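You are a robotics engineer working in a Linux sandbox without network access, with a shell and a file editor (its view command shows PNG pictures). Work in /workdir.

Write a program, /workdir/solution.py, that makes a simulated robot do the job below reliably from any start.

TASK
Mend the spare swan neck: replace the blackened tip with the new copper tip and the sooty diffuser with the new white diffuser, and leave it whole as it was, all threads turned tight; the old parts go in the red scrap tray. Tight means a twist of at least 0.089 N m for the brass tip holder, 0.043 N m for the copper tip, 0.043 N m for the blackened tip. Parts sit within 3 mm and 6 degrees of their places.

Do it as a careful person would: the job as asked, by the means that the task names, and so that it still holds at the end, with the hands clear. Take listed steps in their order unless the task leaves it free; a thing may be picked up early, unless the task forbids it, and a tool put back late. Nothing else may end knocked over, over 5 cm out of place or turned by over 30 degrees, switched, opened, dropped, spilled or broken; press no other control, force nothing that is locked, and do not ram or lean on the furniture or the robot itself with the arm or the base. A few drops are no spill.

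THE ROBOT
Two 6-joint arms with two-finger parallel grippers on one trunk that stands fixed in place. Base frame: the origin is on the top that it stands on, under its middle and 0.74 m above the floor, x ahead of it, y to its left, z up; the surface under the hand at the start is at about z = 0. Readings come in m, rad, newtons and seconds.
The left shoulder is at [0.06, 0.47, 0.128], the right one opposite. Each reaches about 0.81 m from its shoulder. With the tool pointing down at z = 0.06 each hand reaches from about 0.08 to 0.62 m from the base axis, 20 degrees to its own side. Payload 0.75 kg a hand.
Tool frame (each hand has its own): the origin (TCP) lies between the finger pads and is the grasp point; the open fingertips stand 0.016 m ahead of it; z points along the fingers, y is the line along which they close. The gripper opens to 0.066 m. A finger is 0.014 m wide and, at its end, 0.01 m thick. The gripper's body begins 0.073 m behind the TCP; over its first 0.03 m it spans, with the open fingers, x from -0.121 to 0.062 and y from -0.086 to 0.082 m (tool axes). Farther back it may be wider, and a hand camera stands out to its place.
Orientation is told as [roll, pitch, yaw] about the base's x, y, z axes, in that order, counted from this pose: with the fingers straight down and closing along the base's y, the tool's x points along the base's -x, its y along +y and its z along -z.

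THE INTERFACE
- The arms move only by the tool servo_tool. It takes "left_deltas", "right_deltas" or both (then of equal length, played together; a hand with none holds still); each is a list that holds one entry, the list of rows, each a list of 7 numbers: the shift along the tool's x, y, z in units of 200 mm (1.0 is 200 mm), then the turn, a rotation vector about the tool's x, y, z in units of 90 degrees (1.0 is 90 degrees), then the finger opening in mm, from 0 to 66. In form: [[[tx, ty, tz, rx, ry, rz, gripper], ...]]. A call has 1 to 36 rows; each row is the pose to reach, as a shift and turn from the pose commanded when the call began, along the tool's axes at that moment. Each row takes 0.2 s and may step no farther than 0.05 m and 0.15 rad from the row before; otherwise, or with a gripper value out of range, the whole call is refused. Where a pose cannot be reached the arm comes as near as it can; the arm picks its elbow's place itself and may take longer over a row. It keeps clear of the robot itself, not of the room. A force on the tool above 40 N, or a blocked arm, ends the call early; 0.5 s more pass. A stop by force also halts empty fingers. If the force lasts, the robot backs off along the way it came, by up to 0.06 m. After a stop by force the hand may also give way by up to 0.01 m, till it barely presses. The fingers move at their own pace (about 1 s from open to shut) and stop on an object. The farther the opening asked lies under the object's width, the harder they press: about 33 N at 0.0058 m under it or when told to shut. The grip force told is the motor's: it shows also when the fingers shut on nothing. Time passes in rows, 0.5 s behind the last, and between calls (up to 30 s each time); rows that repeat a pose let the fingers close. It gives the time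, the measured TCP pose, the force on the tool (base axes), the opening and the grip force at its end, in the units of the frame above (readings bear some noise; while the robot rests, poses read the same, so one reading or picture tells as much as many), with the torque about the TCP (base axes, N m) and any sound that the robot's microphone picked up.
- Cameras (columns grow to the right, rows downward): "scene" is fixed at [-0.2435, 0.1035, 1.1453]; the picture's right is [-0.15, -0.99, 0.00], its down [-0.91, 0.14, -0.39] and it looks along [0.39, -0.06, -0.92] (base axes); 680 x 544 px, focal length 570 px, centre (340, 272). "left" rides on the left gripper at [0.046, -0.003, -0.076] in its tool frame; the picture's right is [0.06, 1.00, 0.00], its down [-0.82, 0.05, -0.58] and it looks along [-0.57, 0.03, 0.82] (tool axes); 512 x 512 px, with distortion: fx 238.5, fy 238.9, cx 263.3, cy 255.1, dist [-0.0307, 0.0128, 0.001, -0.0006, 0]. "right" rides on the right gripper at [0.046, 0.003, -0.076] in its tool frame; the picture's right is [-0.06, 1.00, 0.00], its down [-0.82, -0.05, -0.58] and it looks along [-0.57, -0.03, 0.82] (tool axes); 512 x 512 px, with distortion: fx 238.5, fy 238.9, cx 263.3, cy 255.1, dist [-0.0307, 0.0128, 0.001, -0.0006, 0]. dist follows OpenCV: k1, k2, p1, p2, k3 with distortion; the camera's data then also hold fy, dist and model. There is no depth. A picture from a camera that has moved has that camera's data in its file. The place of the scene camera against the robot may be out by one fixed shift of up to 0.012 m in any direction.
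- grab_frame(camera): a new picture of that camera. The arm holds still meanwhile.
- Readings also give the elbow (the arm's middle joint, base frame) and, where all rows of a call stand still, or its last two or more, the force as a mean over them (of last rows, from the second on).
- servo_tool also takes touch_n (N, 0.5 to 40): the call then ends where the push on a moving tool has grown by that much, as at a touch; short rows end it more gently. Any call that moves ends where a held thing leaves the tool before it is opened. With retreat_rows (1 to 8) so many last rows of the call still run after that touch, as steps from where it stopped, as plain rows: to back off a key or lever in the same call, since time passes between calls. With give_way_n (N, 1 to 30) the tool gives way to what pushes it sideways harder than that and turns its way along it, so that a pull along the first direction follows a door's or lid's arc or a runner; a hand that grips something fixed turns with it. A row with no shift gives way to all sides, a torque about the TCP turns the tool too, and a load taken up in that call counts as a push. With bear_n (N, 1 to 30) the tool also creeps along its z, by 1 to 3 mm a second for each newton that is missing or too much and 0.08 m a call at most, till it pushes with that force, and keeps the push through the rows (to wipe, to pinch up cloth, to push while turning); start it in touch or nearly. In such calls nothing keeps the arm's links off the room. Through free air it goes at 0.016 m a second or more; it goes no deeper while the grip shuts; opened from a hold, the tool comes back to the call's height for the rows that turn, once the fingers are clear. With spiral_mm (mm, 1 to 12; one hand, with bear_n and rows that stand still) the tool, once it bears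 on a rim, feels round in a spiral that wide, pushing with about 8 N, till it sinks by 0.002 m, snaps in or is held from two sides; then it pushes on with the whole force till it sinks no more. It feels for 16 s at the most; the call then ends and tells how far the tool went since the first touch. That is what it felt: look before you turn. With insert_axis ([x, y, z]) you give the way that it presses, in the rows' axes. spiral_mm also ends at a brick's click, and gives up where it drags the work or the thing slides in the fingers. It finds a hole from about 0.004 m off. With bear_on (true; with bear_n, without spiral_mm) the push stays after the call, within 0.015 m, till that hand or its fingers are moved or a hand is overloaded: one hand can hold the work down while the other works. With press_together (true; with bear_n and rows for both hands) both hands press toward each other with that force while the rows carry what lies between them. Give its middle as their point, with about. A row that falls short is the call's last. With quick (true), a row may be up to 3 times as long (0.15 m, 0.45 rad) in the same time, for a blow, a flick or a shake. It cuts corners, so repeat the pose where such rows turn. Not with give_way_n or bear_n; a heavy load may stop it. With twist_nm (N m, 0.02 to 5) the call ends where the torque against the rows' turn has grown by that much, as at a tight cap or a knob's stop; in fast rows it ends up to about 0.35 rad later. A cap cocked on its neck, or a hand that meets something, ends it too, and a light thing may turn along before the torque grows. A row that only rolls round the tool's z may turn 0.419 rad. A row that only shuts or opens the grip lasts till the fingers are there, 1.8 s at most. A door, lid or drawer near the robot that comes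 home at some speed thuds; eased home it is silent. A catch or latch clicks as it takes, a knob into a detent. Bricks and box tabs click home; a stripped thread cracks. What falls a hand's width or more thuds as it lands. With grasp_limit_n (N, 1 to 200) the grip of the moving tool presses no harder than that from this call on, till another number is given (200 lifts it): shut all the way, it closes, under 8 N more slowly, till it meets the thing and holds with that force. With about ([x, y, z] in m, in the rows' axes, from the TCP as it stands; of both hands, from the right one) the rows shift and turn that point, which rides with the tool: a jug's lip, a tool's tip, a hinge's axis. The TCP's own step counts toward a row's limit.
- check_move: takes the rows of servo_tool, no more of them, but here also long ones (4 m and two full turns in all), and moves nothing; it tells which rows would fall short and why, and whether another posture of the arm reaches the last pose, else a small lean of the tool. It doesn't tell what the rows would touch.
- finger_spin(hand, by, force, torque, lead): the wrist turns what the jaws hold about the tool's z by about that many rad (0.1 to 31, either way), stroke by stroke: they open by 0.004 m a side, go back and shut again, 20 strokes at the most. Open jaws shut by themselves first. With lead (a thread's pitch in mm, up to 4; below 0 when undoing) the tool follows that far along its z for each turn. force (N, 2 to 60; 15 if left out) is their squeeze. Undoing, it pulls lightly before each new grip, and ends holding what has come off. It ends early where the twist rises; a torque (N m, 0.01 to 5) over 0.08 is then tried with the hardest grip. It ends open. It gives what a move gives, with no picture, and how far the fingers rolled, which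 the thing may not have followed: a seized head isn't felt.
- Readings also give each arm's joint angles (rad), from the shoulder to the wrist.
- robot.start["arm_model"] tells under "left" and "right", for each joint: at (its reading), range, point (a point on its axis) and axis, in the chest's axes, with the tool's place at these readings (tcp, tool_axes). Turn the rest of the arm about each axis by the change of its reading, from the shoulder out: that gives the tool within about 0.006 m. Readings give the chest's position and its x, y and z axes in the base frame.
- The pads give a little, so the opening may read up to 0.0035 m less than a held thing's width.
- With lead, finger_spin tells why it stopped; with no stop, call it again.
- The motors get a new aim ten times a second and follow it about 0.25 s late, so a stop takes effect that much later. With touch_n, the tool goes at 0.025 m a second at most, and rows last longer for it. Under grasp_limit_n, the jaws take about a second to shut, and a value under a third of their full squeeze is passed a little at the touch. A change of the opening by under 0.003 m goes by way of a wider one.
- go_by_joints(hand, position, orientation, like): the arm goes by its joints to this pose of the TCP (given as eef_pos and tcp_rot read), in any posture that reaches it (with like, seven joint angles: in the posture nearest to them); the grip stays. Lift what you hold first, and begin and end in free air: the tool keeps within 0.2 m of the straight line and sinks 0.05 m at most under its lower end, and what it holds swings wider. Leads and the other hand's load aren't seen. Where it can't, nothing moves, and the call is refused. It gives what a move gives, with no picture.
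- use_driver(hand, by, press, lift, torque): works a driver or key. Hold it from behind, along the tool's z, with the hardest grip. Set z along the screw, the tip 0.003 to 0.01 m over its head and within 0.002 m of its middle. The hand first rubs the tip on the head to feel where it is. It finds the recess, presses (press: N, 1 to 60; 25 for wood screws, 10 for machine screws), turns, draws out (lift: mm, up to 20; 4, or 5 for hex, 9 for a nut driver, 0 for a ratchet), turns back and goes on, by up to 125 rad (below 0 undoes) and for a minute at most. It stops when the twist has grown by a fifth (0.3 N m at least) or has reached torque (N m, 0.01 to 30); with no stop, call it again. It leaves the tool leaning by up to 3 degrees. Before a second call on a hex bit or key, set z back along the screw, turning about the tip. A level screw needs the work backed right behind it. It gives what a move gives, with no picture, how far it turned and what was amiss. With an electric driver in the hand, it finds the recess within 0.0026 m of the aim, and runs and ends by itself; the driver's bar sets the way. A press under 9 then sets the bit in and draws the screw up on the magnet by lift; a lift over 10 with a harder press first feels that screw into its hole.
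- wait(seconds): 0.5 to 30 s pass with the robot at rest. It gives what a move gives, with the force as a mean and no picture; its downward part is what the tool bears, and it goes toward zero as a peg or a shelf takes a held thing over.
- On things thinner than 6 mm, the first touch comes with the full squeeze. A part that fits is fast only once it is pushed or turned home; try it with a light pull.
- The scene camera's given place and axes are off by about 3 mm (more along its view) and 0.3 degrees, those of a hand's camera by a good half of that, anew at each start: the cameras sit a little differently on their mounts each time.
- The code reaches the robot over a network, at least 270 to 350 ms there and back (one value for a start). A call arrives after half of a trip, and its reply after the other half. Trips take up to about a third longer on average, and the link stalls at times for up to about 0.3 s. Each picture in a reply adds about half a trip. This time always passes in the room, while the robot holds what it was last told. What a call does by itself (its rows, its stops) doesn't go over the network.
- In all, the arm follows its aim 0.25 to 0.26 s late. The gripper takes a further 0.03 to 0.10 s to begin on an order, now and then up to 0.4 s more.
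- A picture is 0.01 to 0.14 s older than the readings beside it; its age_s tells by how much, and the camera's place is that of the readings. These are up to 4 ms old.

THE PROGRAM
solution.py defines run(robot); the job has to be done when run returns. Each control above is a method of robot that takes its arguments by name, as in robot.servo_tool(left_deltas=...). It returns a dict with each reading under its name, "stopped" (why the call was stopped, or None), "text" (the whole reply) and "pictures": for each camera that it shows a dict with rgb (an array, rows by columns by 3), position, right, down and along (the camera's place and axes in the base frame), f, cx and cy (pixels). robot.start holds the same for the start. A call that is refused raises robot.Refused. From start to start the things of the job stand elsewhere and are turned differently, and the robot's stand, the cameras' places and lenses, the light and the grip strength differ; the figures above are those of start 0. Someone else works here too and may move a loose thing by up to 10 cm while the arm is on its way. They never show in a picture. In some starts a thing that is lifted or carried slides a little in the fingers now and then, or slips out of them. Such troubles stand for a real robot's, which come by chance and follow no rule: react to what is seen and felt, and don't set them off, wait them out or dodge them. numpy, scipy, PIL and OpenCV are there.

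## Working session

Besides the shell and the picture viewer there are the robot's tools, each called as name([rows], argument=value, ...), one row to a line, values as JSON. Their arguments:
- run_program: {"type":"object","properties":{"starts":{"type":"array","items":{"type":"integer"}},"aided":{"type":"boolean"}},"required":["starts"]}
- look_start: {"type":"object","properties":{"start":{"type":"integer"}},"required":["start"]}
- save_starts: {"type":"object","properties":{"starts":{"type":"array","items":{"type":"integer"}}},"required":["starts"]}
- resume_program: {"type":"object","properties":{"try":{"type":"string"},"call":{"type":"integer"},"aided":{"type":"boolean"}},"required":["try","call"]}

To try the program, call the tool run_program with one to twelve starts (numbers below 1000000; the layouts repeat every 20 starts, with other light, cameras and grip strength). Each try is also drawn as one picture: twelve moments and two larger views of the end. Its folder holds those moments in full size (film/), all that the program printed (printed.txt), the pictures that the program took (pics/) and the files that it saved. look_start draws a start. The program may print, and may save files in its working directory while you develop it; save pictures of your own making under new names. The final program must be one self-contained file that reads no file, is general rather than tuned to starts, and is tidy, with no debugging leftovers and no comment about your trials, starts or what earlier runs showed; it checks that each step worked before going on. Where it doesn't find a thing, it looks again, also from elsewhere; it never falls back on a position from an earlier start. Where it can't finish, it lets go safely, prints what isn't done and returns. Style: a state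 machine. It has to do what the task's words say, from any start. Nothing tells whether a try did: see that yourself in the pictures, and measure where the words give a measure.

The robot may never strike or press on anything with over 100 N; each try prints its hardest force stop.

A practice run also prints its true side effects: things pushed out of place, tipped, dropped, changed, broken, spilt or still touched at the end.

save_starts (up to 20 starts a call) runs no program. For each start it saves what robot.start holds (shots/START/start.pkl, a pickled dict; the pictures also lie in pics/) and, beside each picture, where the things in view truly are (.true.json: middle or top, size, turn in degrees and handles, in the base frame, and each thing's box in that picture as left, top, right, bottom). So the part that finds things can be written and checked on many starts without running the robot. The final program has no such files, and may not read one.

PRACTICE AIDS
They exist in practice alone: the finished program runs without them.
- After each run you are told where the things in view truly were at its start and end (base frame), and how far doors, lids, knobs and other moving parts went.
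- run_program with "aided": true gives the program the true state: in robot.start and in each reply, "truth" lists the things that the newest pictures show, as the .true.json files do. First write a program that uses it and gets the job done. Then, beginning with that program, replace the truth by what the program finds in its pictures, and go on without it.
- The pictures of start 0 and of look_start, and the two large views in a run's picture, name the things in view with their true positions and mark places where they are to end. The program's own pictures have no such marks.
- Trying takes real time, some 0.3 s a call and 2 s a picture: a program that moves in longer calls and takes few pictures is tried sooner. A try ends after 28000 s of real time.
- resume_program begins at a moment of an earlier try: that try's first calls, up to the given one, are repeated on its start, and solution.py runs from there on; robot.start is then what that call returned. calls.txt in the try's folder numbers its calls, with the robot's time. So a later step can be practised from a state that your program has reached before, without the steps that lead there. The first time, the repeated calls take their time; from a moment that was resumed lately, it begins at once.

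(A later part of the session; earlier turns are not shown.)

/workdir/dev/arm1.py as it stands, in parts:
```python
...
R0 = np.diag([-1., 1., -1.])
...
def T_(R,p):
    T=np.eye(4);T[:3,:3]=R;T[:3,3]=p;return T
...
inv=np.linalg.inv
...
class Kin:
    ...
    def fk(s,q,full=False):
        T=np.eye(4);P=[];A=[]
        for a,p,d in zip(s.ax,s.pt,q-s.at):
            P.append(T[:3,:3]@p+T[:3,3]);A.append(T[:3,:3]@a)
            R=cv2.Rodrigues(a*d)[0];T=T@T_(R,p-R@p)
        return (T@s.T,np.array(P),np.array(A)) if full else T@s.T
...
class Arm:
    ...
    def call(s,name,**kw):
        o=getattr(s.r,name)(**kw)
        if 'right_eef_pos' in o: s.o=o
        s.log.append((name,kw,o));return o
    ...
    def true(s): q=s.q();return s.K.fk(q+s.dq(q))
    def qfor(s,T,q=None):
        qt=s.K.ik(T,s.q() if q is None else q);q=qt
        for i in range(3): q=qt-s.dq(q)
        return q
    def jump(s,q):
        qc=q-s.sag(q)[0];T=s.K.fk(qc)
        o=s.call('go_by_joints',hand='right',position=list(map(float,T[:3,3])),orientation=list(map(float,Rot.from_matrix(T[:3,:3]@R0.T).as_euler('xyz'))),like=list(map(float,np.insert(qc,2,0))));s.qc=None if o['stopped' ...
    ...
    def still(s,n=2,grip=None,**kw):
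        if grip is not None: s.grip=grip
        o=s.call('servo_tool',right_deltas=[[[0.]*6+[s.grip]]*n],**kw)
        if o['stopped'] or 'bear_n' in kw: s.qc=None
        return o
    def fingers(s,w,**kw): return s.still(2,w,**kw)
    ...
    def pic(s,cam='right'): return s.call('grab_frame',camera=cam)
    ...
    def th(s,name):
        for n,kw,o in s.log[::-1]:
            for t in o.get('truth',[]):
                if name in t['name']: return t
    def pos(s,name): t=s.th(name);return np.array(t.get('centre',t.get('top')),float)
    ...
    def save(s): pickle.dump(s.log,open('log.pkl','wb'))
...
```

View /workdir/v/m.png

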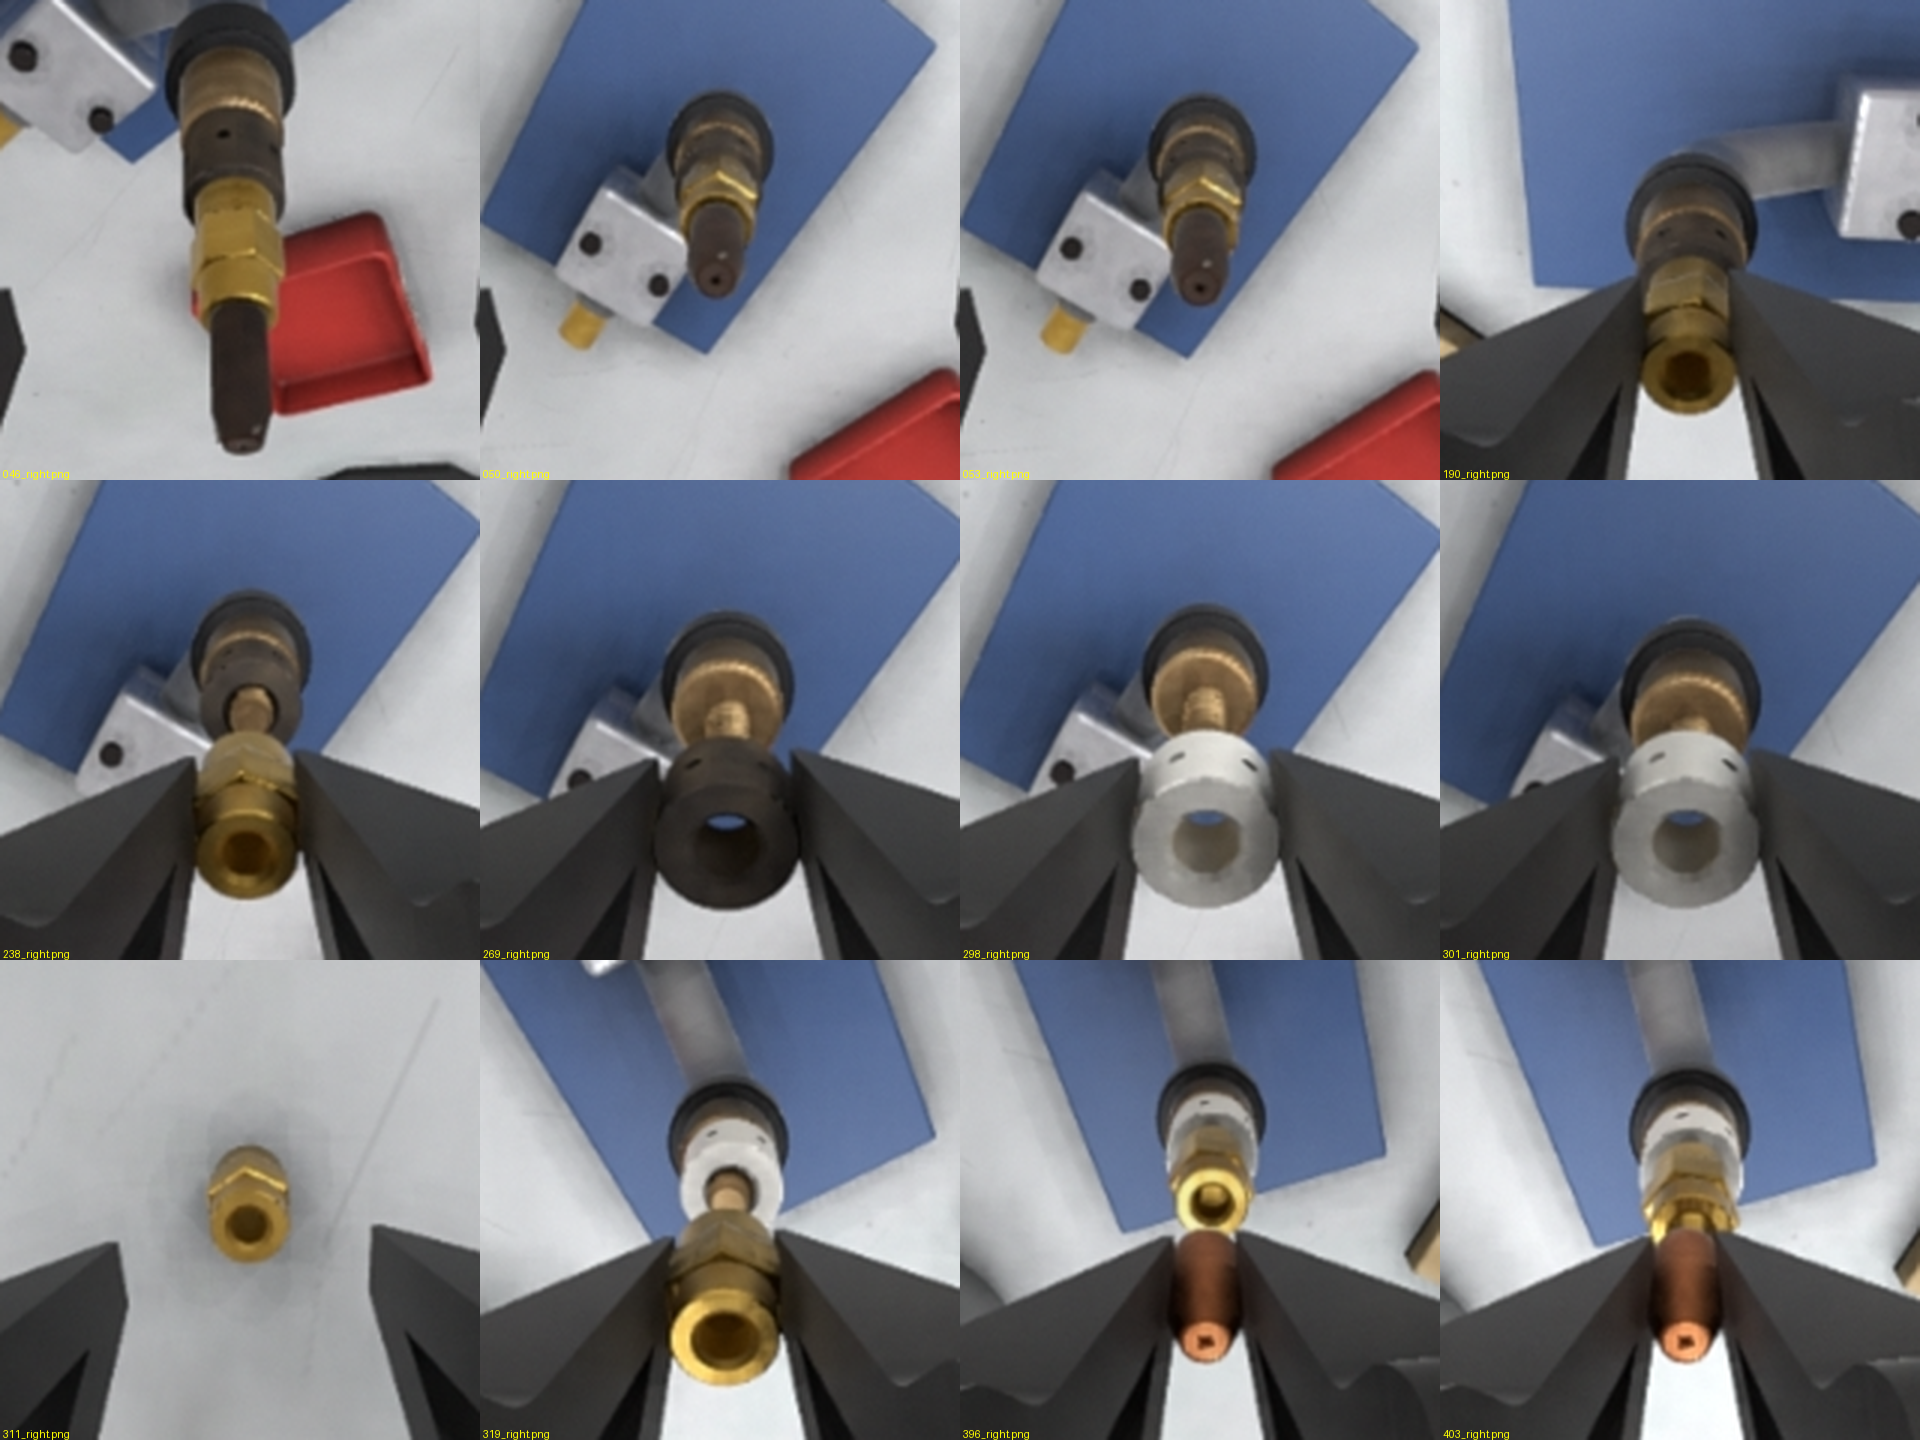

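View /workdir/v/m2.png

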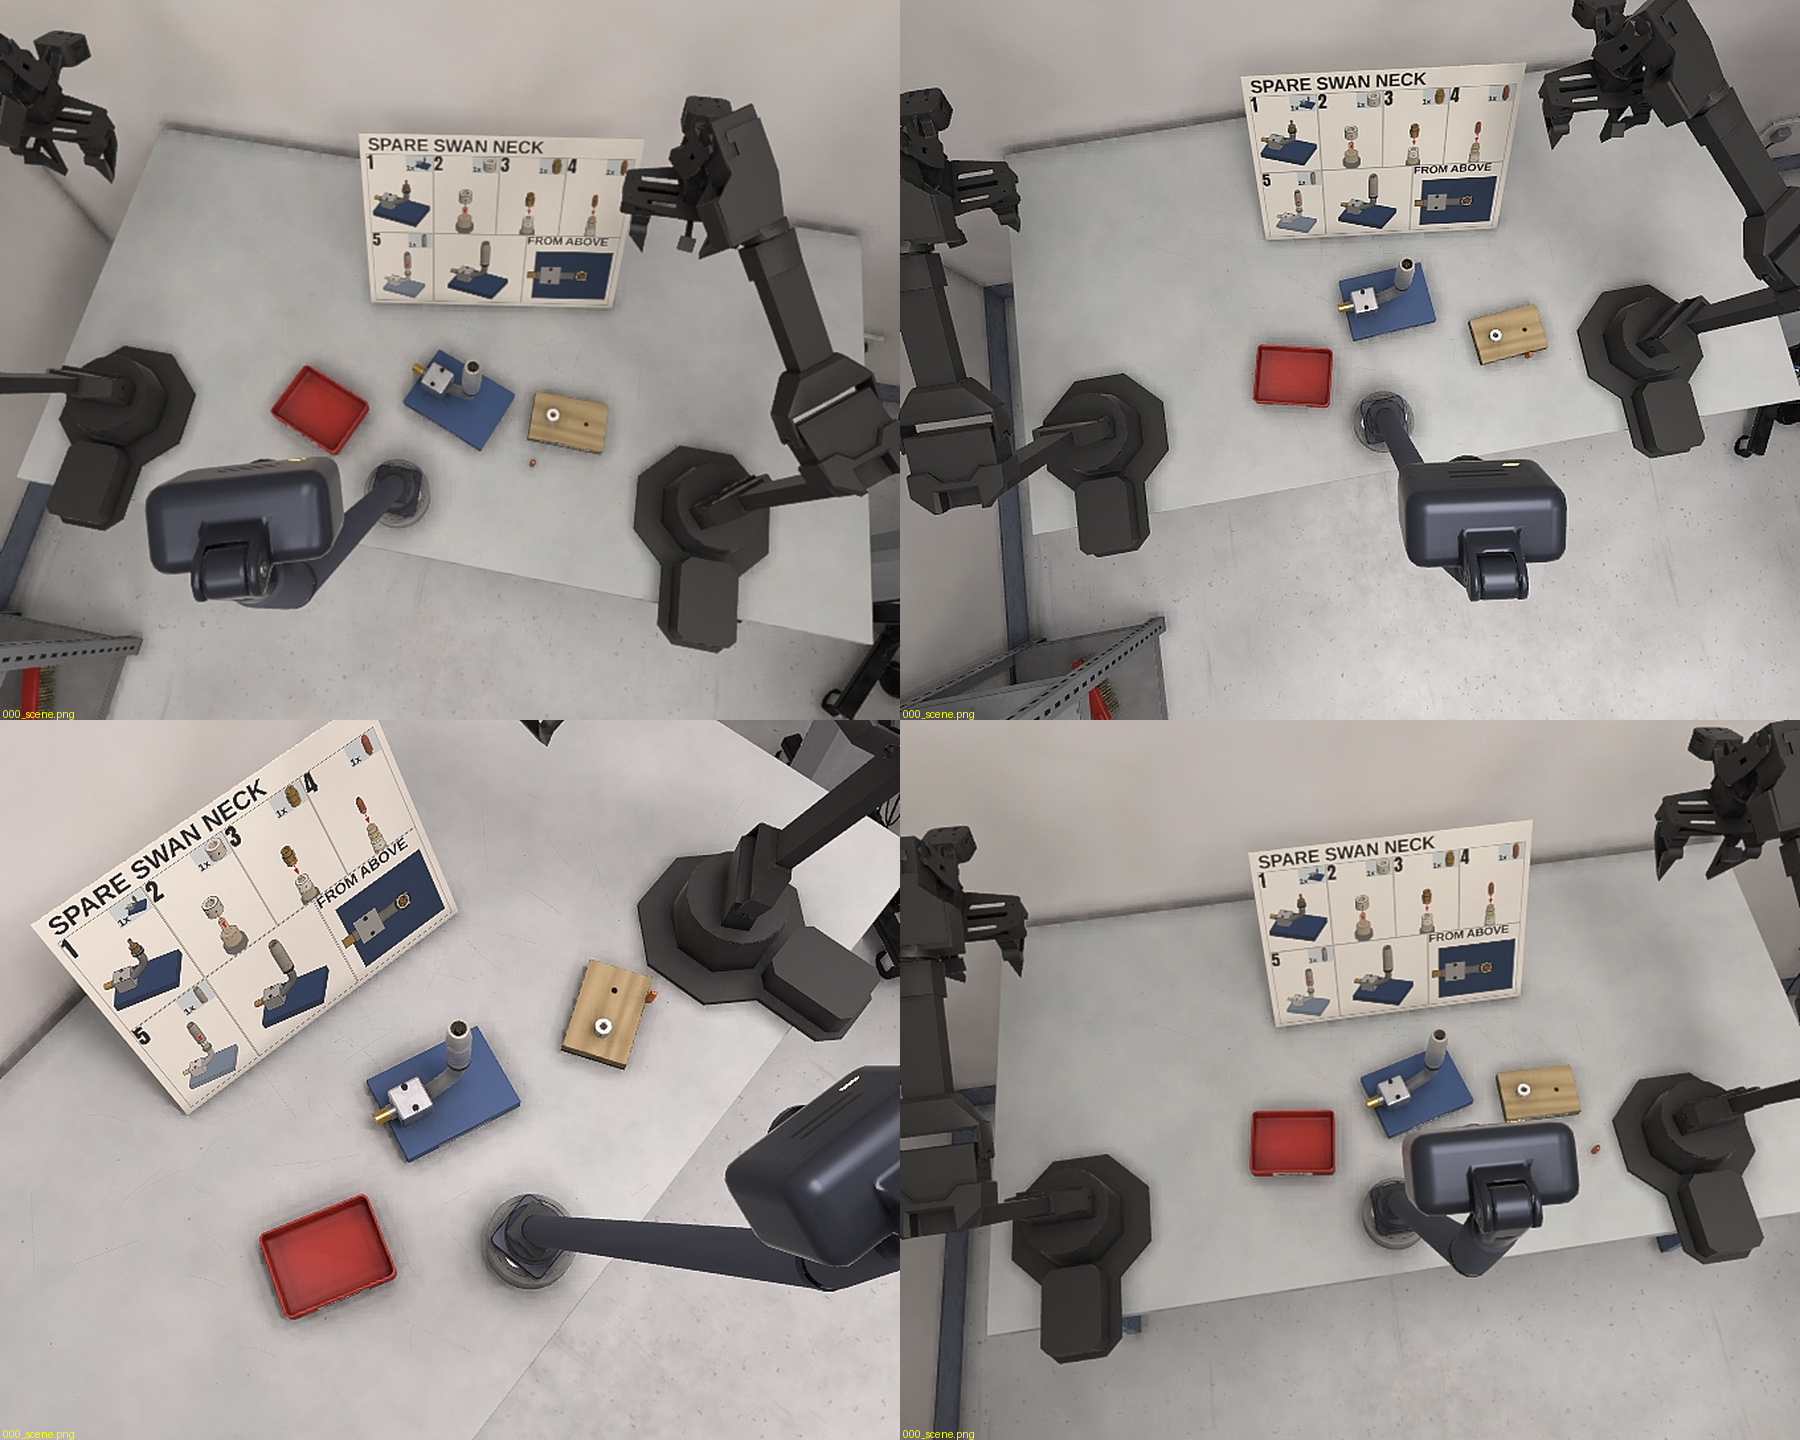

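```bash
cd /workdir && python3 - <<'E'
import pickle,glob,json,cv2
import numpy as np
np.set_printoptions(precision=3,suppress=True,linewidth=200)
ims=[];L={}
for s in range(20):
    T={}
    for f in sorted(glob.glob(f'shots/{s}/pics/*.true.json')):
        t=json.load(open(f));t=t if isinstance(t,list) else t.get('things',t)
        for x in t:
            if 'centre' in x or 'tray' in x['name']: x.setdefault('centre',x.get('top'));T[x['name']]=x
    L[s]=T
    g=lambda n:(T[n]['centre'][:2],T[n]['yaw']) if n in T else None
    n=np.array(T['nickel gas shroud']['centre'][:2]);lf=T.get('neck leaflet');dl=0
    if lf: a=np.radians(lf['yaw']);nn=np.array([-np.sin(a),np.cos(a)]);dl=abs((n-lf['centre'][:2])@nn)
    c=T.get('copper tip')
    print(s,'neck',g('nickel gas shroud'),'dpole %.3f'%np.linalg.norm(n),'dleaf %.3f'%dl,'leaf',g('neck leaflet'),'board',g('spares board'),'cu',c and (c['centre'],c['tilt']), c and 'r %.3f dn %.3f'%(np.hypot(c['centre'][0]-.06,c['centre'][1]+.47),np.linalg.norm(n-c['centre'][:2])))
    im=np.full((400,380,3),255,np.uint8);f=lambda p:(int(130-p[1]*400),int(280-p[0]*400))
    for k,x in T.items():
        a=np.radians(x['yaw']);R=np.array([[np.cos(a),-np.sin(a)],[np.sin(a),np.cos(a)]]);h=np.array(x['size'][:2])/2
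        P=np.array([f(x['centre'][:2]+R@(h*q)) for q in [(1,1),(1,-1),(-1,-1),(-1,1)]]);cv2.polylines(im,[P],True,(0,0,255) if 'copper' in k else (0,0,0),2 if 'copper' in k else 1)
    cv2.circle(im,f((0,0)),24,(99,99,99));cv2.circle(im,f((.06,-.47)),48,(99,99,99));cv2.putText(im,str(s),(5,50),0,.6,(0,0,0))
    for p in[(.3,-.45),(.25,-.55)]: cv2.circle(im,f(p),4,(0,160,0))
    ims.append(im[30:330])
pickle.dump(L,open('dev/layouts.pkl','wb'))
cv2.imwrite('v/m.png',np.vstack([np.hstack(ims[i:i+5]) for i in range(0,20,5)]))
E
```

```text
0 neck ([0.2, -0.087], -75.0) dpole 0.218 dleaf 0.000 leaf None board ([0.162, -0.26], -92.0) cu ([0.055, -0.324, 0.015], 0) r 0.146 dn 0.278
1 neck ([0.168, -0.09], -55.0) dpole 0.191 dleaf 0.000 leaf None board ([0.15, -0.277], -88.0) cu ([0.062, -0.344, 0.015], 0) r 0.126 dn 0.275
2 neck ([0.176, -0.078], -143.0) dpole 0.193 dleaf 0.267 leaf ([0.449, -0.071], -101.0) board ([0.167, -0.255], -92.0) cu ([0.087, -0.198, 0.015], 0) r 0.273 dn 0.149
3 neck ([0.159, -0.079], -144.0) dpole 0.178 dleaf 0.288 leaf ([0.447, -0.086], -91.0) board ([0.101, -0.261], -106.0) cu ([0.13, -0.366, 0.015], 0) r 0.125 dn 0.288
4 neck ([0.233, -0.072], -75.0) dpole 0.244 dleaf 0.215 leaf ([0.45, -0.092], -86.0) board ([0.135, -0.227], -109.0) cu ([0.038, -0.262, 0.015], 0) r 0.209 dn 0.272
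5 neck ([0.222, -0.082], -85.0) dpole 0.237 dleaf 0.200 leaf ([0.422, -0.091], -97.0) board ([0.134, -0.241], -107.0) cu ([0.127, -0.135, 0.015], 0) r 0.342 dn 0.109
6 neck ([0.2, -0.055], -45.0) dpole 0.207 dleaf 0.000 leaf None board ([0.133, -0.278], -107.0) cu ([0.222, -0.339, 0.015], 0) r 0.208 dn 0.285
7 neck ([0.189, -0.096], -78.0) dpole 0.212 dleaf 0.219 leaf ([0.42, -0.067], -103.0) board ([0.132, -0.261], -83.0) cu ([0.205, -0.198, 0.015], 0) r 0.308 dn 0.103
8 neck ([0.199, -0.06], -65.0) dpole 0.208 dleaf 0.255 leaf ([0.454, -0.046], -85.0) board ([0.156, -0.221], -94.0) cu ([0.052, -0.332, 0.015], 0) r 0.138 dn 0.309
9 neck ([0.164, -0.084], -112.0) dpole 0.184 dleaf 0.282 leaf ([0.448, -0.074], -81.0) board ([0.166, -0.246], -91.0) cu None None
10 neck ([0.211, -0.066], -86.0) dpole 0.221 dleaf 0.221 leaf ([0.433, -0.071], -97.0) board ([0.114, -0.244], -86.0) cu None None
11 neck ([0.26, -0.069], -88.0) dpole 0.269 dleaf 0.187 leaf ([0.446, -0.051], -86.0) board ([0.169, -0.249], -121.0) cu ([0.123, -0.095, 0.015], 0) r 0.380 dn 0.139
12 neck ([0.231, -0.088], -109.0) dpole 0.247 dleaf 0.227 leaf ([0.458, -0.093], -93.0) board ([0.128, -0.251], -86.0) cu ([0.114, -0.117, 0.015], 0) r 0.357 dn 0.121
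13 neck ([0.237, -0.077], -39.0) dpole 0.249 dleaf 0.247 leaf ([0.483, -0.058], -87.0) board ([0.107, -0.24], -88.0) cu ([0.203, -0.233, 0.015], 0) r 0.277 dn 0.160
14 neck ([0.169, -0.104], -65.0) dpole 0.198 dleaf 0.228 leaf ([0.398, -0.083], -93.0) board ([0.112, -0.284], -68.0) cu ([0.021, -0.265, 0.015], 0) r 0.209 dn 0.219
15 neck ([0.208, -0.076], -33.0) dpole 0.221 dleaf 0.213 leaf ([0.421, -0.053], -91.0) board ([0.145, -0.24], -82.0) cu ([0.085, -0.346, 0.015], 0) r 0.126 dn 0.297
16 neck ([0.188, -0.088], -99.0) dpole 0.208 dleaf 0.000 leaf None board ([0.112, -0.241], -108.0) cu ([0.156, -0.348, 0.015], 0) r 0.155 dn 0.262
17 neck ([0.223, -0.074], -40.0) dpole 0.235 dleaf 0.229 leaf ([0.449, -0.04], -81.0) board ([0.105, -0.266], -89.0) cu ([0.207, -0.204, 0.015], 0) r 0.304 dn 0.131
18 neck ([0.217, -0.058], -63.0) dpole 0.225 dleaf 0.245 leaf ([0.462, -0.069], -90.0) board ([0.171, -0.277], -61.0) cu ([0.061, -0.223, 0.015], 0) r 0.247 dn 0.227
19 neck ([0.181, -0.093], -113.0) dpole 0.203 dleaf 0.277 leaf ([0.463, -0.086], -100.0) board ([0.101, -0.28], -69.0) cu ([0.071, -0.324, 0.029], 6) r 0.146 dn 0.256
```

View /workdir/v/m.png

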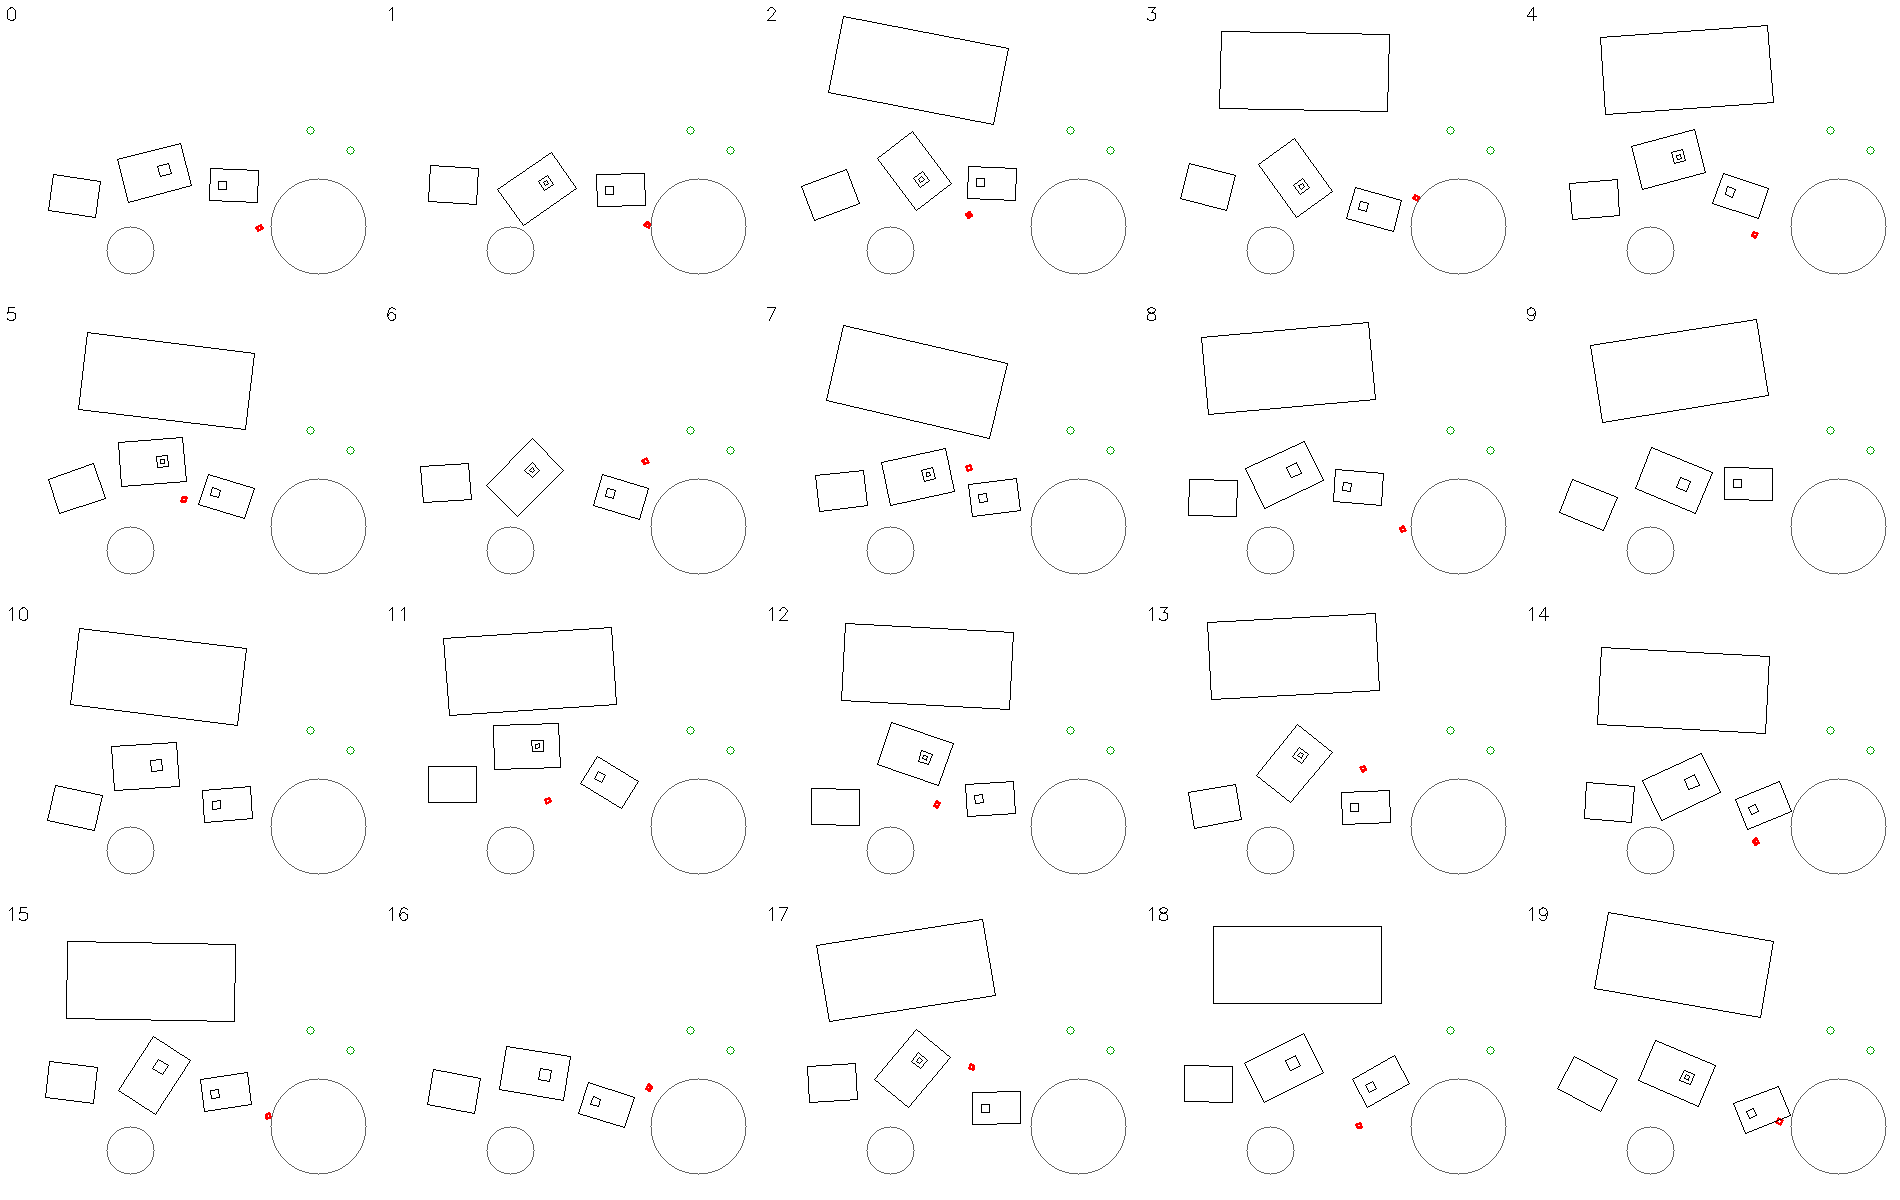

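```bash
cd /workdir && cat > /tmp/body.py <<'E'
def TL(p,lean,side,q6):
    az=np.arctan2(p[1]+.47,p[0]-.06)
    return T_(Rot.from_euler('ZYX',[az,-lean,side]).as_matrix()@Rot.from_euler('Z',-q6).as_matrix()@R0,np.array(p,float))
def run(robot):
    a=Arm(robot,robot.start['arm_model']['right'],np.zeros(8))
    n=a.pos('nickel');b=a.pos('spares');h=a.pos('swan')
    def go(p,lean=0,side=0,q6=0):
        q=a.qfor(TL(p,lean,side,0),np.array([np.arctan2(p[1]+.47,p[0]-.06),.2,1.4,0,1.5,0]));q[5]+=q6
        try: a.jump(q);a.still(1)
        except robot.Refused as e: print('refused',p,lean,side,q6,e);return
        a.pic()
    u=np.r_[(n[:2]-[.06,-.47])/np.linalg.norm(n[:2]-[.06,-.47]),0];v=np.array([-u[1],u[0],0]);Z=np.array([0,0,1.])
    n0=n*[1,1,0];b0=b*[1,1,0]
    a.fingers(12);a.pic();a.fingers(66)
    go(b0+Z*.3);go((b0+n0)/2+Z*.29,0,0,1.3);go((b0+n0)/2+Z*.29,0,0,-1.3)
    for q6 in (-2.4,-1.2,0,1.2,2.4): go(n0+Z*.255,0,0,q6)
    go(n0-u*.12+Z*.25,.4,0,0);go(n0-u*.12+Z*.25,.4,0,1.5)
    go(n0-u*.03+v*.06+Z*.26,0,-.3,1.);go(n0-u*.03-v*.06+Z*.26,0,.3,-1.)
    go(b0+u*.07+Z*.25,-.3,0,0);go(b0+Z*.22,0,0,1.2)
    for q6 in (1.6,0,-1.6): go(b0+Z*.15,0,0,q6)
    go([.06+u[0]*.15,-.47+u[1]*.15,.17],0,0,0)
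    a.pic('scene')
    C=a.K.fk(a.qc)
    for lean in (0,-.2,-.4):
        for q6 in (0,.8,1.57,2.4,3.):
            D=inv(C)@TL([.06+u[0]*.125,-.47+u[1]*.125,.026],lean,0,q6)
            r=a.call('check_move',right_deltas=[[[float(x) for x in np.r_[D[:3,3]/.2,Rot.from_matrix(D[:3,:3]).as_rotvec()/(np.pi/2),30]]]]) if a.th('copper') and a.pos('copper')[1]<-.34 else None
            if r: print(lean,q6,r['text'][:300])
    a.save()
E
cat dev/arm1.py /tmp/body.py > solution.py
```

```text
(no output)
```

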